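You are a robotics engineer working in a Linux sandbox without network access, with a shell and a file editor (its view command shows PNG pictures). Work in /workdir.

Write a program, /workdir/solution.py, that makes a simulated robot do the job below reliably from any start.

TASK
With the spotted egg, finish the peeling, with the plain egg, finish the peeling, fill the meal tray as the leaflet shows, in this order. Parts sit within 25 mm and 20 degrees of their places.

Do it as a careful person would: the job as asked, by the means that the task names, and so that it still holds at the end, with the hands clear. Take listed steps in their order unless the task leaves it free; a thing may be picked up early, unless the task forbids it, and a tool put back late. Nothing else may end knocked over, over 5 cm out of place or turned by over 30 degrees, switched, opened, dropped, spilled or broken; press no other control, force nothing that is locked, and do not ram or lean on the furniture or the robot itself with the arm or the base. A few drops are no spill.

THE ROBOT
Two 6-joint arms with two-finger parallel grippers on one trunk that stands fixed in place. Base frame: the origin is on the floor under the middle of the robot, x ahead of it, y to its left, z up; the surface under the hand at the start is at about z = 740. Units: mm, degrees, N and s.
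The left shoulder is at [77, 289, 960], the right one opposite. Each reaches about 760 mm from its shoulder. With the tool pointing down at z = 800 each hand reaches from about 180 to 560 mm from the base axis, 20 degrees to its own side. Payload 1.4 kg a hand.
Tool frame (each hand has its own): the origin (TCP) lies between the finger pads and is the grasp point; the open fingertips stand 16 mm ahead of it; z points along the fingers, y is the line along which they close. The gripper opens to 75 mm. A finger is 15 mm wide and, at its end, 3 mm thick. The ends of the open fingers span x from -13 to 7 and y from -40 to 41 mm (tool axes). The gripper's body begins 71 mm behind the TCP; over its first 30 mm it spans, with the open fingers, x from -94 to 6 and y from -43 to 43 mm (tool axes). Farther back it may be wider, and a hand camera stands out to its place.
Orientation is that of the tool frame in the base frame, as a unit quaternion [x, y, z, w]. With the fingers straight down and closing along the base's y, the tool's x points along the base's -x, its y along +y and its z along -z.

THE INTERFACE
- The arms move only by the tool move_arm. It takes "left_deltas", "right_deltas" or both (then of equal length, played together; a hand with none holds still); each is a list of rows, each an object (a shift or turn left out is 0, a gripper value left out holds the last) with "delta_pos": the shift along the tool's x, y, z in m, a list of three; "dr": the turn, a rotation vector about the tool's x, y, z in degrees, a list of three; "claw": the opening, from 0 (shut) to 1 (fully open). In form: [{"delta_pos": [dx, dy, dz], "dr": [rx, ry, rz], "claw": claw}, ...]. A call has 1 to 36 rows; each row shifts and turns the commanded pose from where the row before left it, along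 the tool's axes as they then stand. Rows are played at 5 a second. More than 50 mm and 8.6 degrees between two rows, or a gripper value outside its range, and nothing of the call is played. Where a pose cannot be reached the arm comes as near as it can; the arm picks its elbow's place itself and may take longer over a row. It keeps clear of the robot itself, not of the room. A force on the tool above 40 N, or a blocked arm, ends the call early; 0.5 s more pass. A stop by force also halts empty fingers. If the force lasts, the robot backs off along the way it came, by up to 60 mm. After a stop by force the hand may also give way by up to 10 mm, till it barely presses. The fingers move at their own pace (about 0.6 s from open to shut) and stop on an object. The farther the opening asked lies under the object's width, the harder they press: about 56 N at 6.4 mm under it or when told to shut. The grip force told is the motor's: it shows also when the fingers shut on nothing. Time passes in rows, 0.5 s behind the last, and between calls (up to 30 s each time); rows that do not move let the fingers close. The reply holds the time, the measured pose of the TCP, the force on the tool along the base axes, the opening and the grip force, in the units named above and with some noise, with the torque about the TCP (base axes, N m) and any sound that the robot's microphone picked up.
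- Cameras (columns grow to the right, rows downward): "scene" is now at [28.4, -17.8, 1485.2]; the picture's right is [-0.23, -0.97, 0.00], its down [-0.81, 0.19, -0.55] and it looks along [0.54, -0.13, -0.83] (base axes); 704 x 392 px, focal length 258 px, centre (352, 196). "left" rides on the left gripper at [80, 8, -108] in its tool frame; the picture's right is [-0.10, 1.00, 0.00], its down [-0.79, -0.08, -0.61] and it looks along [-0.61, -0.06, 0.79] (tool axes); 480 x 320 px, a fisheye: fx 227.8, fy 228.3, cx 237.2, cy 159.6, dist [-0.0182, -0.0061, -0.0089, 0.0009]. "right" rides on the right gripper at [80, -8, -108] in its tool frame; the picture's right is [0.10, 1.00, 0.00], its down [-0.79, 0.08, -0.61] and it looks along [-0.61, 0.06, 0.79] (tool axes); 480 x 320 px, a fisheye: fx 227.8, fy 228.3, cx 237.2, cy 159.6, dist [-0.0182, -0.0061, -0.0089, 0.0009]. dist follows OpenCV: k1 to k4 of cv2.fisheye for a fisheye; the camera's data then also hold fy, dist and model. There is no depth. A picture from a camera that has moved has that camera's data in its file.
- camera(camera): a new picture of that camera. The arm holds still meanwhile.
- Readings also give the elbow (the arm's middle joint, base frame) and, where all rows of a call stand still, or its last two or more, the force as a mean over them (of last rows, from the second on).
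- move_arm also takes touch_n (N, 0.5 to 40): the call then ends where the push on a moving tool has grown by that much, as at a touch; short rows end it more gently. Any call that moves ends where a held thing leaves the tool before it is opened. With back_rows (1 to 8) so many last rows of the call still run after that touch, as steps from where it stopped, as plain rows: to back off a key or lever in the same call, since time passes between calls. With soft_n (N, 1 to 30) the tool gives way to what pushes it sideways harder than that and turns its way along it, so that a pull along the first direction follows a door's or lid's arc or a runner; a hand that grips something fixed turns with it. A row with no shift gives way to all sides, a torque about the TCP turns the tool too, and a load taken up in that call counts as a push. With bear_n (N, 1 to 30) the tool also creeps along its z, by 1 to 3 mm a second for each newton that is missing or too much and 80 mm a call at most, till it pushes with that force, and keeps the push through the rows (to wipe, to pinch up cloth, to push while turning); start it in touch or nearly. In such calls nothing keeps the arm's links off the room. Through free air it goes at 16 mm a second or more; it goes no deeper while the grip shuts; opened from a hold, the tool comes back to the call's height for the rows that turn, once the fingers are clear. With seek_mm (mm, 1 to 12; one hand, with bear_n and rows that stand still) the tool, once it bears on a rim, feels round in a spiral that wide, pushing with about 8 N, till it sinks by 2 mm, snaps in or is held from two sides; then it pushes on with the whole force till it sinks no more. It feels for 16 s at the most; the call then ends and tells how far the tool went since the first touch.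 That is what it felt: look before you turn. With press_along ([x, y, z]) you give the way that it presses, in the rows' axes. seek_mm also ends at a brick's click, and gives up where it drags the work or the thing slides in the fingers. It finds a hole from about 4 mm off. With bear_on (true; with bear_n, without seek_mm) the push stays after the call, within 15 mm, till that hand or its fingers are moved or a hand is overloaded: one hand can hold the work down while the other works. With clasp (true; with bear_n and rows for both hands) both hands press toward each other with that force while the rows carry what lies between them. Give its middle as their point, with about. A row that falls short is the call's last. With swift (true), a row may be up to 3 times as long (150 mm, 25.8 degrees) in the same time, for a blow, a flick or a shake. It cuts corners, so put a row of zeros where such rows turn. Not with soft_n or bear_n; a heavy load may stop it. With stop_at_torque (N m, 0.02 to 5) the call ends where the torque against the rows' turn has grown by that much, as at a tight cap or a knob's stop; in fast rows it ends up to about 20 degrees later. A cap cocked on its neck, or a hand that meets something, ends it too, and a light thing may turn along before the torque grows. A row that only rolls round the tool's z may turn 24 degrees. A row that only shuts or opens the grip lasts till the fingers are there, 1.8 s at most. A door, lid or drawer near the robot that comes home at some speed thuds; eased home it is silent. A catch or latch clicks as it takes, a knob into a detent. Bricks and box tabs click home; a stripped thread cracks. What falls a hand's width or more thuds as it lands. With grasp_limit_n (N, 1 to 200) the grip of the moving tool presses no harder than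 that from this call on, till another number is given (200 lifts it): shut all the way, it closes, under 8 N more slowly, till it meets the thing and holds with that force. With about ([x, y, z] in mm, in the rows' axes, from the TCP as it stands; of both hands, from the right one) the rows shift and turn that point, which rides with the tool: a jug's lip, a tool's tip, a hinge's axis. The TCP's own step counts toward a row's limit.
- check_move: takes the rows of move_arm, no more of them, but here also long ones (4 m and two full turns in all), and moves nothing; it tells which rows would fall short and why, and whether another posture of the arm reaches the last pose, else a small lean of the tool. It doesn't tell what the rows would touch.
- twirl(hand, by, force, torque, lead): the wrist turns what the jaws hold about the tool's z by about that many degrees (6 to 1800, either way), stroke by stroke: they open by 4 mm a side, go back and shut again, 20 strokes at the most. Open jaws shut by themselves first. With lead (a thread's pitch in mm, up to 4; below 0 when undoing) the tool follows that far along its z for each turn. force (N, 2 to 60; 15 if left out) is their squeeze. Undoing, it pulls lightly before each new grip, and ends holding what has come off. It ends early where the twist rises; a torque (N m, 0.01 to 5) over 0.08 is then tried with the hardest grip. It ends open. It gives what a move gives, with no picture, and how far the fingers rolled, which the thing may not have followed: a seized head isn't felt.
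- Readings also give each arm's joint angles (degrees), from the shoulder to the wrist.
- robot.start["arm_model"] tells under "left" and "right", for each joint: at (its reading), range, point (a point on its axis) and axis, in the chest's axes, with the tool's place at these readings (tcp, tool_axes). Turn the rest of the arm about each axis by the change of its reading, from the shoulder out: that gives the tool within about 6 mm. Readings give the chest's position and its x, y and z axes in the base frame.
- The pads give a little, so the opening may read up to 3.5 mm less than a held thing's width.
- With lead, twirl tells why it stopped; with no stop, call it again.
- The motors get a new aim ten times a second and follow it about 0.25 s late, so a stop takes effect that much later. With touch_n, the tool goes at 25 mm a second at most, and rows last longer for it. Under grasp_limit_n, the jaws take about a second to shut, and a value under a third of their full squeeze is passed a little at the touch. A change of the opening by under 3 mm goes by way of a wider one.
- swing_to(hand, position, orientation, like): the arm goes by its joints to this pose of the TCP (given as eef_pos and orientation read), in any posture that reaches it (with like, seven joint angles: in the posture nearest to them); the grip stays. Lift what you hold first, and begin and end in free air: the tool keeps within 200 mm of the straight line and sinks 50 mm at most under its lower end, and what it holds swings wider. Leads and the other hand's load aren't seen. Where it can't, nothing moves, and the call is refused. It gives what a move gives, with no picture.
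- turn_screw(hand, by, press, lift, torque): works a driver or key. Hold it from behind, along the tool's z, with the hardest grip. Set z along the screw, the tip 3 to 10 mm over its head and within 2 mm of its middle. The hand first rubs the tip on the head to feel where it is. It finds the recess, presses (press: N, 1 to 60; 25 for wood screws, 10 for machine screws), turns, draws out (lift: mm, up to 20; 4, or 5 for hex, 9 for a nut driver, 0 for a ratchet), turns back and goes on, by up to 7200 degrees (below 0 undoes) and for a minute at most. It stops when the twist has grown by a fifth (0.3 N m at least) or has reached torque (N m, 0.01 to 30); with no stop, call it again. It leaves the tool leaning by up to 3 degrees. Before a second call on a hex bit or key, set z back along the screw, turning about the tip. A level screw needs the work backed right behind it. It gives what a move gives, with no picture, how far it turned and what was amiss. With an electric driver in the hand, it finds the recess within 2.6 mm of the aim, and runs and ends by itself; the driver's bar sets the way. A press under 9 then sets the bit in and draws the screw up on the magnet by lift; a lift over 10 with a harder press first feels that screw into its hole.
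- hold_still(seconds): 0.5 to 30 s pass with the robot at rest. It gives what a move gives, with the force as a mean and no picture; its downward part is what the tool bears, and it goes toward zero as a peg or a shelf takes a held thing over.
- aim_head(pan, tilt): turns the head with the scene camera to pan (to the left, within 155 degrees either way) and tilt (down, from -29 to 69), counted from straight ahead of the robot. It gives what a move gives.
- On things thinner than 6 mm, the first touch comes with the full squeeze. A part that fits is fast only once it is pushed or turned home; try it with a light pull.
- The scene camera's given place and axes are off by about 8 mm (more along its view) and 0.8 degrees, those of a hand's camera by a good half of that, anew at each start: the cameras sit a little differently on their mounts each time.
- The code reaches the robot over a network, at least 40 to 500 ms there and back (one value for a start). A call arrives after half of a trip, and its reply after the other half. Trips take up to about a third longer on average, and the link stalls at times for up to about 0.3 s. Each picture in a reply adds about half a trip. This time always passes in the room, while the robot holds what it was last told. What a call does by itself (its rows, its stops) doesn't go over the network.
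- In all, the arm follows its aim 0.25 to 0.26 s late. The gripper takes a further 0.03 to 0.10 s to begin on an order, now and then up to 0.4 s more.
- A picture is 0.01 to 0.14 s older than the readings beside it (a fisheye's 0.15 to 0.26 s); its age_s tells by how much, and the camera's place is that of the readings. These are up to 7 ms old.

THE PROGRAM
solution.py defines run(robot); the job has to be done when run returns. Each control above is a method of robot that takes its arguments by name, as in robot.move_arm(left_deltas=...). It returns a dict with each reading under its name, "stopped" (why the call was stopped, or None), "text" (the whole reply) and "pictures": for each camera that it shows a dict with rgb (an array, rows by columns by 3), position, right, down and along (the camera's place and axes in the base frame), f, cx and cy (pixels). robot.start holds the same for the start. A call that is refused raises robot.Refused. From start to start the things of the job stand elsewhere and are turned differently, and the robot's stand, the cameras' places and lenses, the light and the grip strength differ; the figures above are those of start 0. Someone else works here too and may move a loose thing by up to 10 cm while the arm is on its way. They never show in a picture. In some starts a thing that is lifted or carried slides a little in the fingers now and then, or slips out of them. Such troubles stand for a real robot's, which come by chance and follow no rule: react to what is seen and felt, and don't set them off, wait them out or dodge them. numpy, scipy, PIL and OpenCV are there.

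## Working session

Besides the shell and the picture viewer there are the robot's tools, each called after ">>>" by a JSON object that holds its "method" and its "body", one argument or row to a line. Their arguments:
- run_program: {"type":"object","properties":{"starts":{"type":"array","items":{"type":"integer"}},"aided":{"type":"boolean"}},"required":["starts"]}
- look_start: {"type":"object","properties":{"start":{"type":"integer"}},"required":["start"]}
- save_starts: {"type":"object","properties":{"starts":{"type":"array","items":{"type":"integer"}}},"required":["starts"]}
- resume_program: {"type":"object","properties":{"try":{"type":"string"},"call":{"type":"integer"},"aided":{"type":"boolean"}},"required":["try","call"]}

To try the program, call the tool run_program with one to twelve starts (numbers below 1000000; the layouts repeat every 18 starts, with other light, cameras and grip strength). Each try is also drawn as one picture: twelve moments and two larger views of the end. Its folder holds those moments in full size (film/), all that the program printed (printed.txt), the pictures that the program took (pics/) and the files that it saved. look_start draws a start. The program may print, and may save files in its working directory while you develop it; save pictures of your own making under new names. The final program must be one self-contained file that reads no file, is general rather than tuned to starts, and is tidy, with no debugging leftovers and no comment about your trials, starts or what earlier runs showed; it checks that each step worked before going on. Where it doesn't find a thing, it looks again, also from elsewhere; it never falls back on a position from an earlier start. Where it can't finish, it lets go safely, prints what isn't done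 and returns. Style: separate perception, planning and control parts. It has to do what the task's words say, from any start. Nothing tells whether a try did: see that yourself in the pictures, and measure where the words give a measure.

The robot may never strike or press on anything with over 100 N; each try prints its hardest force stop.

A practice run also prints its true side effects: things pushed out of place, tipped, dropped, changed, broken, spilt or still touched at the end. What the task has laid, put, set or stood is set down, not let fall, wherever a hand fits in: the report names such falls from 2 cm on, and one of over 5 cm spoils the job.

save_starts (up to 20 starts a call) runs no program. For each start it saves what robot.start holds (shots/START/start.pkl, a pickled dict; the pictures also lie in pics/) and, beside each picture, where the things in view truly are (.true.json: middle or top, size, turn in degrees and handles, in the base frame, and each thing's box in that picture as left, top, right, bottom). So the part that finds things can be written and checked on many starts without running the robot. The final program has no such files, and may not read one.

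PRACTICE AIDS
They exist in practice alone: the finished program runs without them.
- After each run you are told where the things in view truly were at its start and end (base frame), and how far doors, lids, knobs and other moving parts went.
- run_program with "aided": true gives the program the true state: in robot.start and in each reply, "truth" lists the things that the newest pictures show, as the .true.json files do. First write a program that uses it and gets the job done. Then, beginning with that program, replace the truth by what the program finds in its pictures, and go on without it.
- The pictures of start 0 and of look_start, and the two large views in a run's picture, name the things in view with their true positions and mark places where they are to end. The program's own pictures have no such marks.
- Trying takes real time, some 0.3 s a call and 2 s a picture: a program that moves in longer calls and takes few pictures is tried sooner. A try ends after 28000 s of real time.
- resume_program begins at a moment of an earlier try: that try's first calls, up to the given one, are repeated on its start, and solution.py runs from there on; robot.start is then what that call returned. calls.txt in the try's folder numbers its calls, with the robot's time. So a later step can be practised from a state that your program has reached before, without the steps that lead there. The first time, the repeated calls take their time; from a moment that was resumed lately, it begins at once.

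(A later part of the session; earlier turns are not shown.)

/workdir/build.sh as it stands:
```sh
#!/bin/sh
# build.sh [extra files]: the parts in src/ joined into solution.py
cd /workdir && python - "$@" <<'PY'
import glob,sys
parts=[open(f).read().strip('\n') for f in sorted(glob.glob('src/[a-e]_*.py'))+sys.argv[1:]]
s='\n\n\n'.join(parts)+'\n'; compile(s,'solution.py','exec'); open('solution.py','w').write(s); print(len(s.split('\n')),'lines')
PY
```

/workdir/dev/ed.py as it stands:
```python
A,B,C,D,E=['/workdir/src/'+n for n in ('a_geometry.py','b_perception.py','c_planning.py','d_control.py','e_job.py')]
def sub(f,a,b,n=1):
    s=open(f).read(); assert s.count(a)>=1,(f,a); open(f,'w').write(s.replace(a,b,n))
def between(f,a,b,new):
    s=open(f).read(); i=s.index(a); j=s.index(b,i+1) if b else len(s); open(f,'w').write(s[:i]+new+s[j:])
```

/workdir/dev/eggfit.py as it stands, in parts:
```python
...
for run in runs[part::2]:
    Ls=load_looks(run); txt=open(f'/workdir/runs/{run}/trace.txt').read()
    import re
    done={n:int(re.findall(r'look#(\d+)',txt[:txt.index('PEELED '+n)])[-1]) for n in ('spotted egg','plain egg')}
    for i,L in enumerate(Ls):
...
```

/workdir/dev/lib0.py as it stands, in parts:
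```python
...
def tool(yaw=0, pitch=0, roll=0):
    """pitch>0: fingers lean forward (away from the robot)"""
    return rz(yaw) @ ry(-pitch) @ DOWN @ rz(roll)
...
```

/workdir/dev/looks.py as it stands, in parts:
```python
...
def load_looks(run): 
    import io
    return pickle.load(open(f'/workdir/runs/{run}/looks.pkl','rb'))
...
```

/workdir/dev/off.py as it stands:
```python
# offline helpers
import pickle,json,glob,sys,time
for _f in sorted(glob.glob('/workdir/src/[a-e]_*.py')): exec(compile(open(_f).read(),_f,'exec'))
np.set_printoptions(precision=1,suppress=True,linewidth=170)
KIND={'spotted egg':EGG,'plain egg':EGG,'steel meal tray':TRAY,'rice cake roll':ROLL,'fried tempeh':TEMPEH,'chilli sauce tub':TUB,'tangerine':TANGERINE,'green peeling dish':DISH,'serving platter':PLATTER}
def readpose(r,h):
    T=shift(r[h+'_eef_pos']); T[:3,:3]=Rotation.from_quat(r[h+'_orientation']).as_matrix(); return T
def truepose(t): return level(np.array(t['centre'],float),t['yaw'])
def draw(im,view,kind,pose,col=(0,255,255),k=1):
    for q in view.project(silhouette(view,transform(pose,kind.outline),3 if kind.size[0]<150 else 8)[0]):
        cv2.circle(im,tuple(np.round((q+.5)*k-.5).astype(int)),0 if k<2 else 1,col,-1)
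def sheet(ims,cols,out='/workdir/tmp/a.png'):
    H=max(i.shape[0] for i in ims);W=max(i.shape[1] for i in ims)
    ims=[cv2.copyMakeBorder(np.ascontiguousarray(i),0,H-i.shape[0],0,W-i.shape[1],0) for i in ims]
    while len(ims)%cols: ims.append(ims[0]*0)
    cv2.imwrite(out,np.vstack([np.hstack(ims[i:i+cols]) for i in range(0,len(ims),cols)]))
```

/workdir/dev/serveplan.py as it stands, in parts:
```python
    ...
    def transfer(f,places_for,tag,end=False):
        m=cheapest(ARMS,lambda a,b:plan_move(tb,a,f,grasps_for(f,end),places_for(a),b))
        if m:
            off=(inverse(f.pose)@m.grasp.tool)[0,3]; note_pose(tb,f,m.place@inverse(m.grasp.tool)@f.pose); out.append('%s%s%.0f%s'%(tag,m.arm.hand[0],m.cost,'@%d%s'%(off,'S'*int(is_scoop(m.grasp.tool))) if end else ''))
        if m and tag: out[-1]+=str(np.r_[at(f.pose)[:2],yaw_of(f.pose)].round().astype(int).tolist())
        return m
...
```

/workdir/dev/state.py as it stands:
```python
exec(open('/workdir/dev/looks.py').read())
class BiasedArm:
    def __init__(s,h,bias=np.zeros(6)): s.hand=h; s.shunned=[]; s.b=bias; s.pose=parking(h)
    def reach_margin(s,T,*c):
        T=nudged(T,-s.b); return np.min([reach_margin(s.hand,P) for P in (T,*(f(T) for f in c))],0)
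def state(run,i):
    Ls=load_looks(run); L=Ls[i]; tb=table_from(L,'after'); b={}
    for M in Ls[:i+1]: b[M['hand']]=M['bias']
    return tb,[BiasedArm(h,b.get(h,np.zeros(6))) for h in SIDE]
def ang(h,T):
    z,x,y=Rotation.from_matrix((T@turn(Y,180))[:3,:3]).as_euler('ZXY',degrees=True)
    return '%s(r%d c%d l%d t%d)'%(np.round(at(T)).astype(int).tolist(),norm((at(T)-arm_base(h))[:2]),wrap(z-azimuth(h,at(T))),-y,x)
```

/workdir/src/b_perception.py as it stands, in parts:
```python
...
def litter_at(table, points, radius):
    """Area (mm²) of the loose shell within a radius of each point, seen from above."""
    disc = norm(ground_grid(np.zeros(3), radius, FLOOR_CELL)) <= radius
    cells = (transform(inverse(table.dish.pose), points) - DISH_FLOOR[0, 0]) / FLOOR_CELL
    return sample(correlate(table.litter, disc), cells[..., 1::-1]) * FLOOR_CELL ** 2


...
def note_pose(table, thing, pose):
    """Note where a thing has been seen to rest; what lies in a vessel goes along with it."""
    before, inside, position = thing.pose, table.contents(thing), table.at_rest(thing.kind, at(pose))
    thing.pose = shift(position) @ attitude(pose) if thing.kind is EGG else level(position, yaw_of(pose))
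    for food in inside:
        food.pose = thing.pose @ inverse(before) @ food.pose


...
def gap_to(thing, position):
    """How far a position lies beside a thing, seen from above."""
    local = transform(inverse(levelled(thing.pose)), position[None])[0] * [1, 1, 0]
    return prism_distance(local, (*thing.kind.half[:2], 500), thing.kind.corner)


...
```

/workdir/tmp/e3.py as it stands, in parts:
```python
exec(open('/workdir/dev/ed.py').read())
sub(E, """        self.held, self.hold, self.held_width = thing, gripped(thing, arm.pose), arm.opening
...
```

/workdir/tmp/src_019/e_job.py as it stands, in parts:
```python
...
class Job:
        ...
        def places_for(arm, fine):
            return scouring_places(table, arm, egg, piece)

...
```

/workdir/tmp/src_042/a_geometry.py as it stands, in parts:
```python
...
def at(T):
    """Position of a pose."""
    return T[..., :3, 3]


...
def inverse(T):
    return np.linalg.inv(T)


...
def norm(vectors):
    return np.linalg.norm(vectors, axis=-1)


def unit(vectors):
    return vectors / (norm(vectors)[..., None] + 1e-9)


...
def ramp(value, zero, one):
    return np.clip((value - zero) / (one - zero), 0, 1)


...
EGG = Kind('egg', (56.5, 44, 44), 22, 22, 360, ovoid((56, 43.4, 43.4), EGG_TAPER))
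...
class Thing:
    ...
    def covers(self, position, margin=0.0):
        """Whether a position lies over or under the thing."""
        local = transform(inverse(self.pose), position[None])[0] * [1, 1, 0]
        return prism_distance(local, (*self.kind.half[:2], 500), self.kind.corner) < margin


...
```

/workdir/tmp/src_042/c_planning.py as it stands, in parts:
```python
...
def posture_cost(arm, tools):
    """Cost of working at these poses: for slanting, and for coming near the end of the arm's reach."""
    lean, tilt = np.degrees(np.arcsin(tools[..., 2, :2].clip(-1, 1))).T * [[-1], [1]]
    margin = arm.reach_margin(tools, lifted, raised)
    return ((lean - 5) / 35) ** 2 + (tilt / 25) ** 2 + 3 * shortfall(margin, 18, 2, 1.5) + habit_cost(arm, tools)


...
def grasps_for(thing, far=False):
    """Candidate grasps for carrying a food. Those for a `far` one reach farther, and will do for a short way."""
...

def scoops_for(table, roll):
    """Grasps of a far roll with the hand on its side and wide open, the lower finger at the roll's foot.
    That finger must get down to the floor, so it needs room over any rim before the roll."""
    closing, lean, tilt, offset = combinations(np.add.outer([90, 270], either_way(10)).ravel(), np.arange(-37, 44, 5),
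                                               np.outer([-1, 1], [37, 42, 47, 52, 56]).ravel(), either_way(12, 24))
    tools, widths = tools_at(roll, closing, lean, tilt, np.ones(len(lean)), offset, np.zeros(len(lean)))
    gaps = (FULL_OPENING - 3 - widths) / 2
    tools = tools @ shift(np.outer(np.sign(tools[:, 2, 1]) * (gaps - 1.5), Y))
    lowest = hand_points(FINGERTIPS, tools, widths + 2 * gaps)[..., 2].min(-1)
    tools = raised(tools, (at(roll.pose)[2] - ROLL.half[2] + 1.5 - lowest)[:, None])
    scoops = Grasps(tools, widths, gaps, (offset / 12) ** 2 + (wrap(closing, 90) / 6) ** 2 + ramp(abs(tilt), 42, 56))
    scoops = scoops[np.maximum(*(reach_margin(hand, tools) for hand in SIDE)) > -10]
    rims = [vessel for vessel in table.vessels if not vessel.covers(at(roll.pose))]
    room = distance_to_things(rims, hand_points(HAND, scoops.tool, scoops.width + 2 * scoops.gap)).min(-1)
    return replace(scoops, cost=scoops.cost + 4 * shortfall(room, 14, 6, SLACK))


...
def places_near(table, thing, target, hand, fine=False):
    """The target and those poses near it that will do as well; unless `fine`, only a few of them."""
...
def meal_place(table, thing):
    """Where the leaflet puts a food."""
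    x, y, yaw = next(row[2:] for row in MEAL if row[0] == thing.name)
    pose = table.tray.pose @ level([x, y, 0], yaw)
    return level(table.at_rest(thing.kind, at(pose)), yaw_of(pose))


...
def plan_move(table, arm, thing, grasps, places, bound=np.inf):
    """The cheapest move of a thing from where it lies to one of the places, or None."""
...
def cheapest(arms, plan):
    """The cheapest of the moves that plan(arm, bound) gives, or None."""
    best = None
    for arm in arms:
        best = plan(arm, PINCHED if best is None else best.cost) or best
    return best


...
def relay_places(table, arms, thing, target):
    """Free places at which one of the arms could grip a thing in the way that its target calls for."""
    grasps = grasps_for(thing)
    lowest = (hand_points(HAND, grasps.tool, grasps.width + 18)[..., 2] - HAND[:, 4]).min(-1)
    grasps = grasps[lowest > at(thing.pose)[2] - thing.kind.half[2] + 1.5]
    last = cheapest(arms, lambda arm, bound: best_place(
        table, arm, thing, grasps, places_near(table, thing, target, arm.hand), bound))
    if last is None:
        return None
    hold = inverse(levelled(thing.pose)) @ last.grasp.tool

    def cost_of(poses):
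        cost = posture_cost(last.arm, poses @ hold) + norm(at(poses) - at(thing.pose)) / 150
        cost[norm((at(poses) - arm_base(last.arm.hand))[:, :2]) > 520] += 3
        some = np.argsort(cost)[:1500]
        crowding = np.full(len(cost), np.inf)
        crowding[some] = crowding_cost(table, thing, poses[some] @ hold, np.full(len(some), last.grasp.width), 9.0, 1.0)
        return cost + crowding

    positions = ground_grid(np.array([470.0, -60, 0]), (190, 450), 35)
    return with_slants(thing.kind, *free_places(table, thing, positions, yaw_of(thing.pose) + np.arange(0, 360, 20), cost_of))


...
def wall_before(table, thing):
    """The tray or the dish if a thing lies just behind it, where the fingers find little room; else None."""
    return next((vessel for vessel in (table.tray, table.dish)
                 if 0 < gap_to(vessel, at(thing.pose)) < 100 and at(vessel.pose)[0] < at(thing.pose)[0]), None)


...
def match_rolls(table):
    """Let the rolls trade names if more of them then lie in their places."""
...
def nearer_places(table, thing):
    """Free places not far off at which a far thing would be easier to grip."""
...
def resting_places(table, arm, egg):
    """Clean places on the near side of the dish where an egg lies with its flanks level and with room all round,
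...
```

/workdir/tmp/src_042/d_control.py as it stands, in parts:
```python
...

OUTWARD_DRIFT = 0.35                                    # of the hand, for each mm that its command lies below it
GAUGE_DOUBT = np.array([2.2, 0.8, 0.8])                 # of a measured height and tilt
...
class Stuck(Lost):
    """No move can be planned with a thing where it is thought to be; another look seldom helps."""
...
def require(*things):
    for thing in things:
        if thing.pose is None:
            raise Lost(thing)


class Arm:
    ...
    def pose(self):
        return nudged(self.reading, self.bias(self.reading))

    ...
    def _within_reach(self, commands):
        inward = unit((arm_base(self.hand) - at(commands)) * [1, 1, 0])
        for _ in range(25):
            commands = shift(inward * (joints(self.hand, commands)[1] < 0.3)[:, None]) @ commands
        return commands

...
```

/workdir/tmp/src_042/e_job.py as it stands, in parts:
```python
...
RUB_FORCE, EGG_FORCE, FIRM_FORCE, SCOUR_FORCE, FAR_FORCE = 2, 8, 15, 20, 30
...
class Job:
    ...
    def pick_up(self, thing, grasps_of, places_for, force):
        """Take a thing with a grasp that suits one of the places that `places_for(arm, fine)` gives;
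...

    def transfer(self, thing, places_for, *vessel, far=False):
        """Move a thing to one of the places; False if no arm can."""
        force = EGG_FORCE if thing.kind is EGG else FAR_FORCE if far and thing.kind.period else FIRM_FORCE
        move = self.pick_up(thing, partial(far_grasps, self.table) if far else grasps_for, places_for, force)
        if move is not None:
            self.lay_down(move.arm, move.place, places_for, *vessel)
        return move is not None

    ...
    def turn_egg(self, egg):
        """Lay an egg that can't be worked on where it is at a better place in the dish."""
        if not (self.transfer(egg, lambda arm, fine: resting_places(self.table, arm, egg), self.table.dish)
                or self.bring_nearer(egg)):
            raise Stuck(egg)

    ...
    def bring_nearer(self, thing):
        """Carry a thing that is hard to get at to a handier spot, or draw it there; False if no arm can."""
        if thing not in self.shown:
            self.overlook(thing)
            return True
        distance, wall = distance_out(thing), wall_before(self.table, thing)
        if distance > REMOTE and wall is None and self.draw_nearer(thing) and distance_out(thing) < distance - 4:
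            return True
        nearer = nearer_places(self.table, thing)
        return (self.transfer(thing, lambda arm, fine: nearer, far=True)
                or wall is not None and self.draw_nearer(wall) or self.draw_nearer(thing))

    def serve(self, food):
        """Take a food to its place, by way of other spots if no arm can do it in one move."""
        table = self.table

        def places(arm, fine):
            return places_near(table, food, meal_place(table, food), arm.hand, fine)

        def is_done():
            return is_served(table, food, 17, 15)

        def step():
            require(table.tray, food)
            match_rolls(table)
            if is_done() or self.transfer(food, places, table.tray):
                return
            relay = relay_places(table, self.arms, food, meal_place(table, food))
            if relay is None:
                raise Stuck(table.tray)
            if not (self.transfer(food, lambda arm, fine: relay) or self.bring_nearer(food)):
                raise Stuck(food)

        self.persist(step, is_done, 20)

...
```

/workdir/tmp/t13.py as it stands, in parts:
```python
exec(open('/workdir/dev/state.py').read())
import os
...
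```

View /workdir/tmp/a.png

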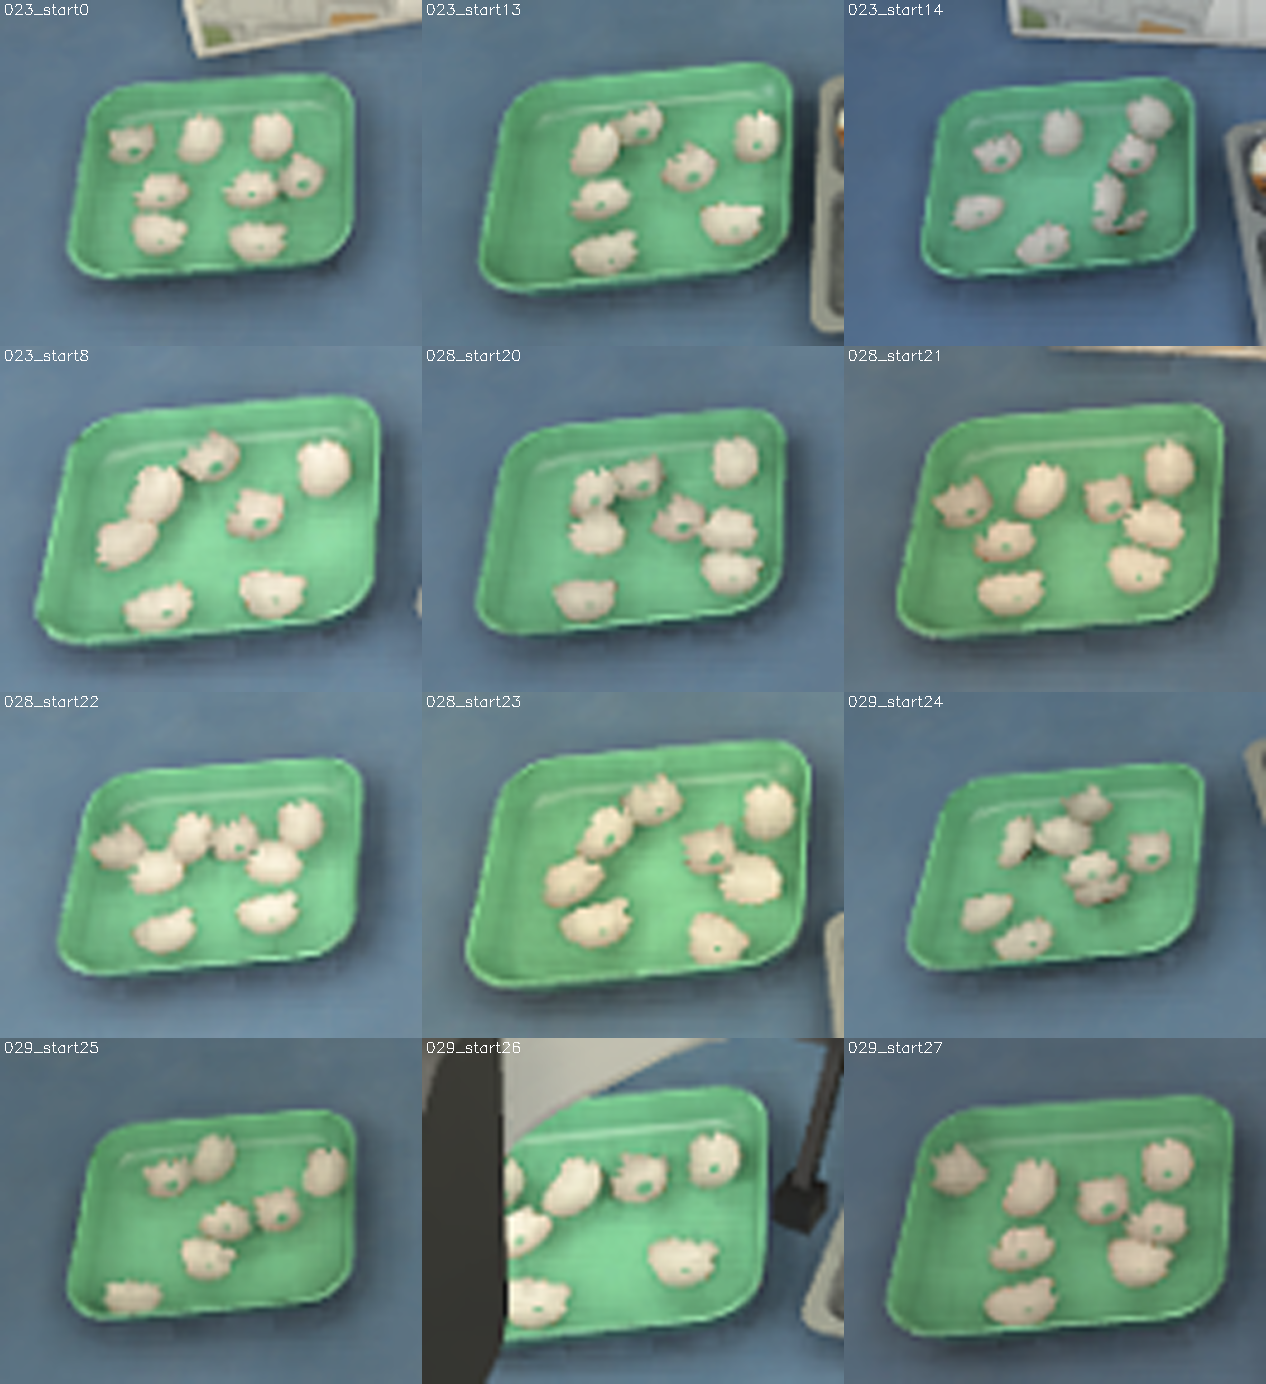

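```bash
cd /workdir && cat > tmp/e.py <<'EOF'
exec(open('dev/ed.py').read())
sub(C,'''def scoops_for(table, roll):''','''def end_grasps(egg):
    """Grasps by an egg's ends, where the pads can't catch the loose pieces that still lean on its flanks."""
    grasps = grasps_for(egg)
    return grasps[abs(unit(grasps.tool[:, :3, 1] * [1, 1, 0]) @ egg.pose[:3, 0]) > 0.92]


def scoops_for(table, roll):''')
sub(C,'''    """Free places at which one of the arms could grip a thing in the way that its target calls for."""''',
'''    """Free places, clear of loose shell, at which one of the arms could grip a thing in the way that its target calls for."""''')
sub(C,'''        cost = posture_cost(last.arm, poses @ hold) + norm(at(poses) - at(thing.pose)) / 150
''','''        way = norm(at(poses) - at(thing.pose))
        cost = (posture_cost(last.arm, poses @ hold) + way / 150
                + litter_at(table, at(poses), 34) / 25 + 20 * ramp(way, 80, 50) * table.dish.covers(at(thing.pose)))
''')
sub(C,'''    return next((vessel for vessel in (table.tray, table.dish)
                 if 0 < gap_to(vessel, at(thing.pose)) < 100 and at(vessel.pose)[0] < at(thing.pose)[0]), None)
''','''    gaps = {vessel: gap_to(vessel, at(thing.pose)) for vessel in (table.tray, table.dish)}
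    return next((vessel for vessel, gap in gaps.items()
                 if min(gaps.values()) > 0 and gap < 100 and at(vessel.pose)[0] < at(thing.pose)[0]), None)
''')
sub(D,"[1] < 0.3)[:, None])","[1] < LEAST_SPARE)[:, None])")
sub(D,'''OUTWARD_DRIFT = 0.35 ''','''LEAST_SPARE = 1.5                                       # mm of reach that keep the elbow from going straight
OUTWARD_DRIFT = 0.35 ''')
sub(E,'''    def transfer(self, thing, places_for, *vessel, far=False):
        """Move a thing to one of the places; False if no arm can."""
        force = EGG_FORCE if thing.kind is EGG else FAR_FORCE if far and thing.kind.period else FIRM_FORCE
        move = self.pick_up(thing, partial(far_grasps, self.table) if far else grasps_for, places_for, force)
''','''    def transfer(self, thing, grasps_of, places_for, *vessel, force=FIRM_FORCE):
        """Move a thing to one of the places; False if no arm can."""
        move = self.pick_up(thing, grasps_of, places_for, EGG_FORCE if thing.kind is EGG else force)
''')
sub(E,'''        if not (self.transfer(egg, lambda arm, fine: resting_places(self.table, arm, egg), self.table.dish)
''','''        if not (self.transfer(egg, grasps_for, lambda arm, fine: resting_places(self.table, arm, egg), self.table.dish)
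''')
sub(E,'''        nearer = nearer_places(self.table, thing)
        return (self.transfer(thing, lambda arm, fine: nearer, far=True)
''','''        nearer, force = nearer_places(self.table, thing), FAR_FORCE if thing.kind.period else FIRM_FORCE
        return (self.transfer(thing, partial(far_grasps, self.table), lambda arm, fine: nearer, force=force)
''')
sub(E,'''        """Take a food to its place, by way of other spots if no arm can do it in one move."""
        table = self.table
''','''        """Take a food to its place, by way of other spots if no arm can do it in one move.
        An egg is lifted out of its loose shell by its ends."""
        table, relayed = self.table, False
''')
sub(E,'''            require(table.tray, food)
            match_rolls(table)
            if is_done() or self.transfer(food, places, table.tray):
                return
''','''            nonlocal relayed
            require(table.tray, food)
            match_rolls(table)
            in_shell = food.peeled and table.dish.covers(at(food.pose)) and not relayed
            grasps_of = end_grasps if in_shell else grasps_for
            if is_done() or self.transfer(food, grasps_of, places, table.tray):
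                return
''')
sub(E,'''            if not (self.transfer(food, lambda arm, fine: relay) or self.bring_nearer(food)):
                raise Stuck(food)
''','''            if self.transfer(food, grasps_of, lambda arm, fine: relay):
                relayed = True
            elif in_shell:
                self.turn_egg(food)
            elif not self.bring_nearer(food):
                raise Stuck(food)
''')
EOF
python tmp/e.py; ./build.sh; cat dev/serveplan.py; grep -n "transfer" dev/*.py | head
```

```text
2574 lines
# serveplan.py starts... : the filling of the tray, planned only
exec(open('/workdir/dev/plan.py').read())
def simulate(tb,foods,out):
    def transfer(f,places_for,tag,end=False):
        m=cheapest(ARMS,lambda a,b:plan_move(tb,a,f,grasps_for(f,end),places_for(a),b))
        if m:
            off=(inverse(f.pose)@m.grasp.tool)[0,3]; note_pose(tb,f,m.place@inverse(m.grasp.tool)@f.pose); out.append('%s%s%.0f%s'%(tag,m.arm.hand[0],m.cost,'@%d%s'%(off,'S'*int(is_scoop(m.grasp.tool))) if end else ''))
        if m and tag: out[-1]+=str(np.r_[at(f.pose)[:2],yaw_of(f.pose)].round().astype(int).tolist())
        return m
    nearer_roll_first(tb)
    for f in foods:
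        out.append('|'+f.name[:4])
        for _ in range(12):
            if transfer(f,lambda a:places_near(tb,f,meal_place(tb,f),a.hand),''): break
            relay=relay_places(tb,ARMS,f,meal_place(tb,f))
            if relay is None: out.append('NORELAY'); break
            if distance_out(f)>705:
                m=cheapest(ARMS,lambda a,b:plan_draw(tb,f,a,b))
                if m: st=at(m.place)-at(m.grasp.tool); f.pose=shift(st*.5)@f.pose; out.append('D%s%.0f(%d)'%(m.arm.hand[0],m.cost,norm(st))); continue
            if transfer(f,lambda a:relay,'R') or transfer(f,lambda a:nearer_places(tb,f),'N',True): continue
            m=cheapest(ARMS,lambda a,b:plan_draw(tb,f,a,b))
            if m is None: out.append('STUCK'); break
            st=at(m.place)-at(m.grasp.tool); c=hand_points(HAND[HAND[:,2]>-20],m.grasp.tool,0.); c=c[f.distance(c).argmin()]; off=transform(inverse(f.pose),c[None])[0,0]*(f.kind.period==180)
            f.pose=shift(st*.5)@f.pose; out.append('D%s%.0f(%d@%d)'%(m.arm.hand[0],m.cost,norm(st),off))
        else: out.append('ENDLESS')
if sys.argv[0].endswith('serveplan.py'):
  for s in map(int,sys.argv[1:]):
    tb=table_of(s); out=[]; t=time.process_time(); simulate(tb,tb.foods,out); print(s,*out,'cpu%.0f'%(time.process_time()-t),flush=True)
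dev/serveplan.py:4:    def transfer(f,places_for,tag,end=False):
dev/serveplan.py:14:            if transfer(f,lambda a:places_near(tb,f,meal_place(tb,f),a.hand),''): break
dev/serveplan.py:20:            if transfer(f,lambda a:relay,'R') or transfer(f,lambda a:nearer_places(tb,f),'N',True): continue
```

```bash
cd /workdir && cat > dev/eggserve.py <<'EOF'
exec(open('/workdir/dev/state.py').read().replace("open('/workdir/dev/looks.py').read()","open('/workdir/dev/looks.py').read().split('if __name__')[0]"))
import re,time
for run in sys.argv[1:]:
    txt=open(f'/workdir/runs/{run}/trace.txt').read(); i=int(re.findall(r'look#(\d+)',txt[txt.index('PEELED plain'):])[1])
    tb,arms=state(run,i); tb.litter=load_looks(run)[i]['litter'].astype(float); out=[]; t0=time.process_time()
    for f in tb.eggs: f.peeled=True
    def transfer(f,g,places_for,tag):
        m=cheapest(arms,lambda a,b:plan_move(tb,a,f,g(f),places_for(a),b))
        if m:
            note_pose(tb,f,m.place@inverse(m.grasp.tool)@f.pose); out.append('%s%s%.0f'%(tag,m.arm.hand[0],m.cost))
            if tag: out[-1]+=str(at(f.pose)[:2].round().astype(int).tolist())+('dish' if tb.dish.covers(at(f.pose)) else '')
        return m
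    for f in tb.eggs:
        out.append('|'+f.name[:4]); relayed=False
        for _ in range(4):
            g=end_grasps if tb.dish.covers(at(f.pose)) and not relayed else grasps_for
            if transfer(f,g,lambda a:places_near(tb,f,meal_place(tb,f),a.hand),''): break
            relay=relay_places(tb,arms,f,meal_place(tb,f))
            if relay is None: out.append('NORELAY'); break
            if transfer(f,g,lambda a:relay,'R'): relayed=True
            elif not transfer(f,grasps_for,lambda a:resting_places(tb,a,f),'T'): out.append('STUCK'); break
        else: out.append('ENDLESS')
    print(run,int(run.split('t')[-1])%18,*out,'cpu%.0f'%(time.process_time()-t0),flush=True)
EOF
export OMP_NUM_THREADS=1; (python dev/eggserve.py $(cd runs; ls -d 041_*) > tmp/o1.txt 2>&1 & python dev/eggserve.py 023_start0 023_start13 023_start14 023_start8 028_start20 028_start21 028_start22 028_start23 029_start24 029_start25 029_start26 029_start27 > tmp/o2.txt 2>&1; wait); cat tmp/o1.txt tmp/o2.txt
```

```text
041_start28 10 |spot l12 |plai l8 cpu1
041_start29 11 |spot l9 |plai l10 cpu1
041_start30 12 |spot Rl13[365, 115] r8 |plai l8 cpu32
041_start33 15 |spot l4 |plai l8 cpu1
041_start34 16 |spot l13 |plai l13 cpu2
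041_start36 0 |spot l7 |plai l8 cpu1
041_start37 1 |spot l12 |plai l4 cpu1
041_start38 2 |spot Rl10[365, 115] r6 |plai l13 cpu31
041_start39 3 |spot l6 |plai l5 cpu1
041_start40 4 |spot l10 |plai l12 cpu2
041_start41 5 |spot l7 |plai l9 cpu1
041_start89 17 |spot l12 |plai l15 cpu2
023_start0 0 |spot l19 |plai l8 cpu2
023_start13 13 |spot l6 |plai l11 cpu2
023_start14 14 |spot l8 |plai l22 cpu1
023_start8 8 |spot l4 |plai Rl9[365, 255] l4 cpu18
028_start20 2 |spot Rl10[330, 115] r5 |plai l19 cpu27
028_start21 3 |spot l6 |plai l8 cpu1
028_start22 4 |spot l12 |plai l12 cpu2
028_start23 5 |spot l7 |plai l11 cpu1
029_start24 6 |spot l7 |plai l21 cpu1
029_start25 7 |spot l7 |plai l11 cpu1
029_start26 8 |spot Rl9[365, 325] l4 |plai Rl9[365, 220] l4 cpu26
029_start27 9 |spot l20 |plai l6 cpu1
```

```bash
cd /workdir && ./build.sh dev/trace.py
```

```text
2671 lines
```

>>> {"method": "run_program", "body": {
  "starts": [42,43,44,45,47,48,49,50,53,54,56,58],
  "aided": true
}}

```text
start 42: the program ran to its end; ended at 990 s after 605 calls; force stops 0; side effects: none; picture: runs/043_start42/film.png
truly, at the start (base frame, mm): spotted egg middle [540.0, 370.0, 765.0], turned -16.0 degrees; plain egg middle [535.0, 288.0, 765.0], turned 9.0 degrees; steel meal tray middle [546.0, 57.0, 753.0], turned 16.0 degrees; rice cake roll middle [697.0, -243.0, 762.0], turned 86.0 degrees; rice cake roll middle [323.0, -267.0, 758.0], turned 111.0 degrees; fried tempeh middle [541.0, -186.0, 753.0], turned -86.0 degrees; chilli sauce tub middle [585.0, -304.0, 758.0], turned 37.0 degrees; tangerine middle [467.0, -205.0, 767.0], turned -91.0 degrees; green peeling dish middle [540.0, 330.0, 755.0], turned -90.0 degrees; serving platter middle [575.0, -227.0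, 747.0], turned -91.0 degrees
truly, at the end (base frame, mm): spotted egg middle [434.0, 83.0, 765.0], turned 106.0 degrees; plain egg middle [489.0, 94.0, 765.0], turned 114.0 degrees; steel meal tray middle [546.0, 57.0, 753.0], turned 16.0 degrees; rice cake roll middle [509.0, -19.0, 762.0], turned 15.0 degrees; rice cake roll middle [498.0, 25.0, 762.0], turned -168.0 degrees; fried tempeh middle [626.0, 27.0, 753.0], turned -164.0 degrees; chilli sauce tub middle [550.0, 117.0, 758.0], turned 66.0 degrees; tangerine middle [618.0, 136.0, 767.0], turned -60.0 degrees; green peeling dish middle [546.0, 333.0, 755.0], turned -89.0 degrees
Setback: the first roll is not where it was expected
Both eggs are peeled and the tray is filled.

start 43: the program ran to its end; ended at 1022 s after 575 calls; force stops 0; side effects: none; picture: runs/043_start43/film.png
truly, at the start (base frame, mm): spotted egg middle [540.0, 270.0, 765.0], turned -16.0 degrees; plain egg middle [535.0, 188.0, 765.0], turned 9.0 degrees; steel meal tray middle [410.0, -65.0, 753.0], turned 175.0 degrees; rice cake roll middle [676.0, -34.0, 758.0], turned -66.0 degrees; rice cake roll middle [310.0, -277.0, 758.0], turned 102.0 degrees; fried tempeh middle [535.0, -330.0, 753.0], turned 98.0 degrees; chilli sauce tub middle [649.0, -165.0, 754.0], turned 160.0 degrees; tangerine middle [457.0, -305.0, 767.0], turned -90.0 degrees; green peeling dish middle [540.0, 230.0, 755.0], turned -90.0 degrees; serving platter middle [565.0, -325.0, 747.0], turned -90.0 degrees
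truly, at the end (base frame, mm): spotted egg middle [578.0, -146.0, 765.0], turned -94.0 degrees; plain egg middle [526.0, -149.0, 765.0], turned -92.0 degrees; steel meal tray middle [480.0, -85.0, 753.0], turned 175.0 degrees; rice cake roll middle [540.0, -19.0, 762.0], turned -5.0 degrees; rice cake roll middle [534.0, -66.0, 762.0], turned 175.0 degrees; fried tempeh middle [404.0, -33.0, 753.0], turned -5.0 degrees; chilli sauce tub middle [452.0, -140.0, 758.0], turned 140.0 degrees; tangerine middle [375.0, -132.0, 767.0], turned -114.0 degrees; serving platter middle [565.0, -325.0, 747.0], turned -90.0 degrees; green peeling dish middle [546.0, 222.0, 755.0], turned -89.0 degrees
Setback: the right arm stopped: stopped in row 11 (right hand): the held thing left the tool; the commanded pose is now the measured one
Setback: the right arm stopped: stopped in row 1 (right hand): the held thing left the tool; the commanded pose is now the measured one
Both eggs are peeled and the tray is filled.

start 44: the program ran to its end; ended at 1134 s after 590 calls; force stops 0; side effects: none; picture: runs/043_start44/film.png
truly, at the start (base frame, mm): spotted egg middle [540.0, 320.0, 765.0], turned -16.0 degrees; plain egg middle [535.0, 238.0, 765.0], turned 9.0 degrees; steel meal tray middle [547.0, 1.0, 753.0], turned -19.0 degrees; rice cake roll middle [797.0, -292.0, 758.0], turned 115.0 degrees; rice cake roll middle [602.0, -275.0, 762.0], turned -90.0 degrees; fried tempeh middle [278.0, -195.0, 749.0], turned 143.0 degrees; chilli sauce tub middle [485.0, -324.0, 758.0], turned -93.0 degrees; tangerine middle [457.0, -255.0, 767.0], turned -90.0 degrees; green peeling dish middle [540.0, 280.0, 755.0], turned -90.0 degrees; serving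 platter middle [565.0, -275.0, 747.0], turned -90.0 degrees
truly, at the end (base frame, mm): spotted egg middle [471.0, 83.0, 766.0], turned 72.0 degrees; plain egg middle [514.0, 69.0, 766.0], turned 71.0 degrees; steel meal tray middle [547.0, 1.0, 753.0], turned -19.0 degrees; rice cake roll middle [471.0, -46.0, 762.0], turned 162.0 degrees; rice cake roll middle [489.0, -4.0, 762.0], turned -19.0 degrees; fried tempeh middle [606.0, -69.0, 753.0], turned -18.0 degrees; chilli sauce tub middle [582.0, 48.0, 758.0], turned -96.0 degrees; tangerine middle [656.0, 31.0, 767.0], turned -83.0 degrees; green peeling dish middle [545.0, 279.0, 755.0], turned -91.0 degrees; serving platter middle [565.0, -275.0, 747.0], turned -90.0 degrees
Both eggs are peeled and the tray is filled.

start 45: the program ran to its end; ended at 694 s after 455 calls; force stops 0; side effects: none; picture: runs/043_start45/film.png
truly, at the start (base frame, mm): spotted egg middle [540.0, 320.0, 765.0], turned -16.0 degrees; plain egg middle [535.0, 238.0, 765.0], turned 9.0 degrees; steel meal tray middle [406.0, 12.0, 753.0], turned 179.0 degrees; rice cake roll middle [557.0, -357.0, 758.0], turned -174.0 degrees; rice cake roll middle [678.0, -281.0, 762.0], turned 38.0 degrees; fried tempeh middle [362.0, -246.0, 749.0], turned 88.0 degrees; chilli sauce tub middle [674.0, -45.0, 754.0], turned 69.0 degrees; tangerine middle [468.0, -225.0, 767.0], turned -85.0 degrees; green peeling dish middle [540.0, 280.0, 755.0], turned -90.0 degrees; serving platter middle [578.0, -235.0, 747.0], turned -85.0 degrees
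truly, at the end (base frame, mm): spotted egg middle [509.0, -49.0, 765.0], turned -88.0 degrees; plain egg middle [454.0, -43.0, 766.0], turned -95.0 degrees; steel meal tray middle [406.0, 13.0, 753.0], turned 179.0 degrees; rice cake roll middle [464.0, 35.0, 762.0], turned 178.0 degrees; rice cake roll middle [463.0, 87.0, 762.0], turned 0.0 degrees; fried tempeh middle [325.0, 61.0, 753.0], turned -1.0 degrees; chilli sauce tub middle [382.0, -40.0, 758.0], turned 39.0 degrees; tangerine middle [307.0, -41.0, 767.0], turned -71.0 degrees; green peeling dish middle [535.0, 281.0, 755.0], turned -89.0 degrees
Both eggs are peeled and the tray is filled.

start 47: the program ran to its end; ended at 882 s after 472 calls; force stops 0; side effects: none; picture: runs/043_start47/film.png
truly, at the start (base frame, mm): spotted egg middle [540.0, 320.0, 765.0], turned -16.0 degrees; plain egg middle [535.0, 238.0, 765.0], turned 9.0 degrees; steel meal tray middle [540.0, -20.0, 753.0], turned 4.0 degrees; rice cake roll middle [683.0, -276.0, 762.0], turned -89.0 degrees; rice cake roll middle [615.0, -277.0, 762.0], turned -89.0 degrees; fried tempeh middle [333.0, -310.0, 749.0], turned 131.0 degrees; chilli sauce tub middle [330.0, -139.0, 754.0], turned -66.0 degrees; tangerine middle [469.0, -258.0, 767.0], turned -89.0 degrees; green peeling dish middle [540.0, 280.0, 755.0], turned -90.0 degrees; serving platter middle [578.0, -277.0, 747.0], turned -89.0 degrees
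truly, at the end (base frame, mm): spotted egg middle [431.0, 29.0, 765.0], turned 95.0 degrees; plain egg middle [490.0, 35.0, 765.0], turned 90.0 degrees; steel meal tray middle [540.0, -19.0, 753.0], turned 4.0 degrees; rice cake roll middle [488.0, -90.0, 762.0], turned 0.0 degrees; rice cake roll middle [484.0, -43.0, 762.0], turned 4.0 degrees; fried tempeh middle [618.0, -56.0, 753.0], turned -176.0 degrees; chilli sauce tub middle [557.0, 38.0, 758.0], turned -18.0 degrees; tangerine middle [634.0, 45.0, 767.0], turned -72.0 degrees; green peeling dish middle [540.0, 279.0, 755.0], turned -90.0 degrees
Both eggs are peeled and the tray is filled.

start 48: the program ran to its end; ended at 900 s after 525 calls; force stops 0; side effects: none; picture: runs/043_start48/film.png
truly, at the start (base frame, mm): spotted egg middle [540.0, 320.0, 765.0], turned -16.0 degrees; plain egg middle [535.0, 238.0, 765.0], turned 9.0 degrees; steel meal tray middle [574.0, 12.0, 753.0], turned 175.0 degrees; rice cake roll middle [603.0, -432.0, 758.0], turned -7.0 degrees; rice cake roll middle [653.0, -253.0, 762.0], turned -79.0 degrees; fried tempeh middle [544.0, -224.0, 753.0], turned -85.0 degrees; chilli sauce tub middle [351.0, -91.0, 754.0], turned -105.0 degrees; tangerine middle [471.0, -245.0, 767.0], turned -90.0 degrees; green peeling dish middle [540.0, 280.0, 755.0], turned -90.0 degrees; serving platter middle [579.0, -264.0, 747.0], turned -90.0 degrees
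truly, at the end (base frame, mm): spotted egg middle [658.0, -50.0, 766.0], turned -84.0 degrees; plain egg middle [613.0, -47.0, 766.0], turned -87.0 degrees; steel meal tray middle [574.0, 13.0, 753.0], turned 175.0 degrees; rice cake roll middle [622.0, 35.0, 762.0], turned -2.0 degrees; rice cake roll middle [627.0, 80.0, 762.0], turned 175.0 degrees; fried tempeh middle [497.0, 67.0, 753.0], turned 175.0 degrees; chilli sauce tub middle [545.0, -42.0, 758.0], turned 163.0 degrees; tangerine middle [469.0, -36.0, 767.0], turned -125.0 degrees; green peeling dish middle [533.0, 281.0, 755.0], turned -90.0 degrees; serving platter middle [579.0, -264.0, 747.0], turned -90.0 degrees
Setback: no room to set the spotted egg down
Setback: the first roll is not where it was expected
Setback: the left arm stopped: stopped in row 9 (left hand): the held thing left the tool; the commanded pose is now the measured one
Both eggs are peeled and the tray is filled.

start 49: the program ran to its end; ended at 970 s after 516 calls; force stops 0; side effects: none; picture: runs/043_start49/film.png
truly, at the start (base frame, mm): spotted egg middle [540.0, 320.0, 765.0], turned -16.0 degrees; plain egg middle [535.0, 238.0, 765.0], turned 9.0 degrees; steel meal tray middle [515.0, 12.0, 753.0], turned -90.0 degrees; rice cake roll middle [800.0, -307.0, 758.0], turned 138.0 degrees; rice cake roll middle [538.0, -335.0, 762.0], turned 149.0 degrees; fried tempeh middle [568.0, -223.0, 753.0], turned -105.0 degrees; chilli sauce tub middle [702.0, 35.0, 754.0], turned -59.0 degrees; tangerine middle [446.0, -243.0, 767.0], turned -96.0 degrees; green peeling dish middle [540.0, 280.0, 755.0], turned -90.0 degrees; serving platter middle [551.0, -274.0, 747.0], turned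 -96.0 degrees
truly, at the end (base frame, mm): spotted egg middle [572.0, 112.0, 766.0], turned -1.0 degrees; plain egg middle [570.0, 58.0, 766.0], turned -3.0 degrees; steel meal tray middle [515.0, 12.0, 753.0], turned -90.0 degrees; rice cake roll middle [450.0, 65.0, 762.0], turned -90.0 degrees; rice cake roll middle [497.0, 68.0, 762.0], turned -90.0 degrees; fried tempeh middle [468.0, -71.0, 753.0], turned -90.0 degrees; chilli sauce tub middle [573.0, -10.0, 758.0], turned -103.0 degrees; tangerine middle [574.0, -86.0, 767.0], turned 83.0 degrees; green peeling dish middle [535.0, 283.0, 755.0], turned -90.0 degrees; serving platter middle [551.0, -274.0, 747.0], turned -96.0 degrees
Both eggs are peeled and the tray is filled.

start 50: the program ran to its end; ended at 1095 s after 637 calls; force stops 0; side effects: none; picture: runs/043_start50/film.png
truly, at the start (base frame, mm): spotted egg middle [540.0, 220.0, 765.0], turned -16.0 degrees; plain egg middle [535.0, 138.0, 765.0], turned 9.0 degrees; steel meal tray middle [483.0, -99.0, 753.0], turned -84.0 degrees; rice cake roll middle [807.0, -375.0, 758.0], turned -160.0 degrees; rice cake roll middle [602.0, -375.0, 762.0], turned -90.0 degrees; fried tempeh middle [343.0, -325.0, 749.0], turned 175.0 degrees; chilli sauce tub middle [259.0, -341.0, 754.0], turned -94.0 degrees; tangerine middle [457.0, -355.0, 767.0], turned -90.0 degrees; green peeling dish middle [540.0, 180.0, 755.0], turned -90.0 degrees; serving platter middle [565.0, -375.0, 747.0], turned -90.0 degrees
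truly, at the end (base frame, mm): spotted egg middle [530.0, 12.0, 766.0], turned -1.0 degrees; plain egg middle [537.0, -41.0, 766.0], turned 7.0 degrees; steel meal tray middle [486.0, -99.0, 753.0], turned -84.0 degrees; rice cake roll middle [413.0, -53.0, 762.0], turned -83.0 degrees; rice cake roll middle [457.0, -48.0, 762.0], turned -83.0 degrees; fried tempeh middle [446.0, -186.0, 753.0], turned -83.0 degrees; chilli sauce tub middle [545.0, -113.0, 758.0], turned -132.0 degrees; tangerine middle [552.0, -190.0, 767.0], turned 35.0 degrees; serving platter middle [565.0, -375.0, 747.0], turned -90.0 degrees
Setback: the tub is not where it was expected
Both eggs are peeled and the tray is filled.

start 53: the program ran to its end; ended at 1073 s after 579 calls; force stops 0; side effects: none; picture: runs/043_start53/film.png
truly, at the start (base frame, mm): spotted egg middle [540.0, 270.0, 765.0], turned -16.0 degrees; plain egg middle [535.0, 188.0, 765.0], turned 9.0 degrees; steel meal tray middle [538.0, -50.0, 753.0], turned -94.0 degrees; rice cake roll middle [514.0, -480.0, 758.0], turned -177.0 degrees; rice cake roll middle [708.0, -41.0, 758.0], turned 82.0 degrees; fried tempeh middle [567.0, -274.0, 753.0], turned -171.0 degrees; chilli sauce tub middle [300.0, -237.0, 754.0], turned -7.0 degrees; tangerine middle [457.0, -305.0, 767.0], turned -90.0 degrees; green peeling dish middle [540.0, 230.0, 755.0], turned -90.0 degrees; serving platter middle [565.0, -325.0, 747.0], turned -90.0 degrees
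truly, at the end (base frame, mm): spotted egg middle [586.0, 49.0, 765.0], turned -8.0 degrees; plain egg middle [576.0, 3.0, 765.0], turned -7.0 degrees; steel meal tray middle [514.0, -50.0, 753.0], turned -96.0 degrees; rice cake roll middle [498.0, 8.0, 762.0], turned -95.0 degrees; rice cake roll middle [446.0, 1.0, 762.0], turned 87.0 degrees; fried tempeh middle [459.0, -125.0, 753.0], turned -94.0 degrees; chilli sauce tub middle [564.0, -79.0, 758.0], turned -9.0 degrees; tangerine middle [561.0, -153.0, 767.0], turned 12.0 degrees; serving platter middle [565.0, -325.0, 747.0], turned -90.0 degrees; green peeling dish middle [544.0, 230.0, 755.0], turned -91.0 degrees
Setback: no room to set the plain egg down
Both eggs are peeled and the tray is filled.

start 54: the program ran to its end; ended at 950 s after 502 calls; force stops 0; side effects: none; picture: runs/043_start54/film.png
truly, at the start (base frame, mm): spotted egg middle [540.0, 220.0, 765.0], turned -16.0 degrees; plain egg middle [535.0, 138.0, 765.0], turned 9.0 degrees; steel meal tray middle [449.0, -105.0, 753.0], turned 2.0 degrees; rice cake roll middle [680.0, -426.0, 762.0], turned -93.0 degrees; rice cake roll middle [612.0, -422.0, 762.0], turned -93.0 degrees; fried tempeh middle [542.0, -378.0, 753.0], turned -88.0 degrees; chilli sauce tub middle [338.0, -320.0, 754.0], turned 16.0 degrees; tangerine middle [468.0, -394.0, 767.0], turned -93.0 degrees; green peeling dish middle [540.0, 180.0, 755.0], turned -90.0 degrees; serving platter middle [575.0, -420.0, 747.0], turned -93.0 degrees
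truly, at the end (base frame, mm): spotted egg middle [342.0, -55.0, 765.0], turned 88.0 degrees; plain egg middle [398.0, -49.0, 766.0], turned 88.0 degrees; steel meal tray middle [451.0, -107.0, 753.0], turned 3.0 degrees; rice cake roll middle [394.0, -184.0, 762.0], turned 179.0 degrees; rice cake roll middle [396.0, -134.0, 762.0], turned 0.0 degrees; fried tempeh middle [531.0, -149.0, 753.0], turned 2.0 degrees; chilli sauce tub middle [470.0, -51.0, 758.0], turned -38.0 degrees; tangerine middle [540.0, -48.0, 767.0], turned -91.0 degrees; serving platter middle [575.0, -420.0, 747.0], turned -93.0 degrees
Both eggs are peeled and the tray is filled.

start 56: the program ran to its end; ended at 764 s after 459 calls; force stops 0; side effects: none; picture: runs/043_start56/film.png
truly, at the start (base frame, mm): spotted egg middle [540.0, 320.0, 765.0], turned -16.0 degrees; plain egg middle [535.0, 238.0, 765.0], turned 9.0 degrees; steel meal tray middle [553.0, -19.0, 753.0], turned 176.0 degrees; rice cake roll middle [648.0, -252.0, 762.0], turned 73.0 degrees; rice cake roll middle [499.0, -442.0, 758.0], turned 176.0 degrees; fried tempeh middle [357.0, -196.0, 749.0], turned 144.0 degrees; chilli sauce tub middle [749.0, -306.0, 754.0], turned 28.0 degrees; tangerine middle [457.0, -255.0, 767.0], turned -90.0 degrees; serving platter middle [565.0, -275.0, 747.0], turned -90.0 degrees; green peeling dish middle [540.0, 280.0, 755.0], turned -90.0 degrees
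truly, at the end (base frame, mm): spotted egg middle [656.0, -78.0, 766.0], turned -91.0 degrees; plain egg middle [597.0, -86.0, 765.0], turned -87.0 degrees; steel meal tray middle [555.0, -19.0, 753.0], turned 176.0 degrees; rice cake roll middle [604.0, 53.0, 762.0], turned -5.0 degrees; rice cake roll middle [612.0, -1.0, 762.0], turned 179.0 degrees; fried tempeh middle [476.0, 34.0, 753.0], turned 176.0 degrees; chilli sauce tub middle [534.0, -71.0, 758.0], turned 26.0 degrees; tangerine middle [450.0, -67.0, 767.0], turned -49.0 degrees; green peeling dish middle [540.0, 282.0, 755.0], turned -92.0 degrees; serving platter middle [565.0, -275.0, 747.0], turned -90.0 degrees
Both eggs are peeled and the tray is filled.

start 58: the program ran to its end; ended at 808 s after 471 calls; force stops 0; side effects: none; picture: runs/043_start58/film.png
truly, at the start (base frame, mm): spotted egg middle [540.0, 320.0, 765.0], turned -16.0 degrees; plain egg middle [535.0, 238.0, 765.0], turned 9.0 degrees; steel meal tray middle [570.0, -22.0, 753.0], turned 7.0 degrees; rice cake roll middle [670.0, -275.0, 762.0], turned -90.0 degrees; rice cake roll middle [344.0, -167.0, 758.0], turned 56.0 degrees; fried tempeh middle [530.0, -235.0, 753.0], turned -85.0 degrees; chilli sauce tub middle [585.0, -407.0, 754.0], turned 100.0 degrees; tangerine middle [457.0, -255.0, 767.0], turned -90.0 degrees; green peeling dish middle [540.0, 280.0, 755.0], turned -90.0 degrees; serving platter middle [565.0, -275.0, 747.0], turned -90.0 degrees
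truly, at the end (base frame, mm): spotted egg middle [457.0, 25.0, 765.0], turned 99.0 degrees; plain egg middle [517.0, 36.0, 766.0], turned 96.0 degrees; steel meal tray middle [568.0, -19.0, 753.0], turned 7.0 degrees; rice cake roll middle [519.0, -94.0, 762.0], turned -173.0 degrees; rice cake roll middle [516.0, -49.0, 762.0], turned 7.0 degrees; fried tempeh middle [646.0, -57.0, 753.0], turned -173.0 degrees; chilli sauce tub middle [586.0, 42.0, 758.0], turned -162.0 degrees; tangerine middle [658.0, 50.0, 767.0], turned -68.0 degrees; green peeling dish middle [541.0, 280.0, 755.0], turned -90.0 degrees; serving platter middle [583.0, -276.0, 747.0], turned -90.0 degrees
Both eggs are peeled and the tray is filled.
```

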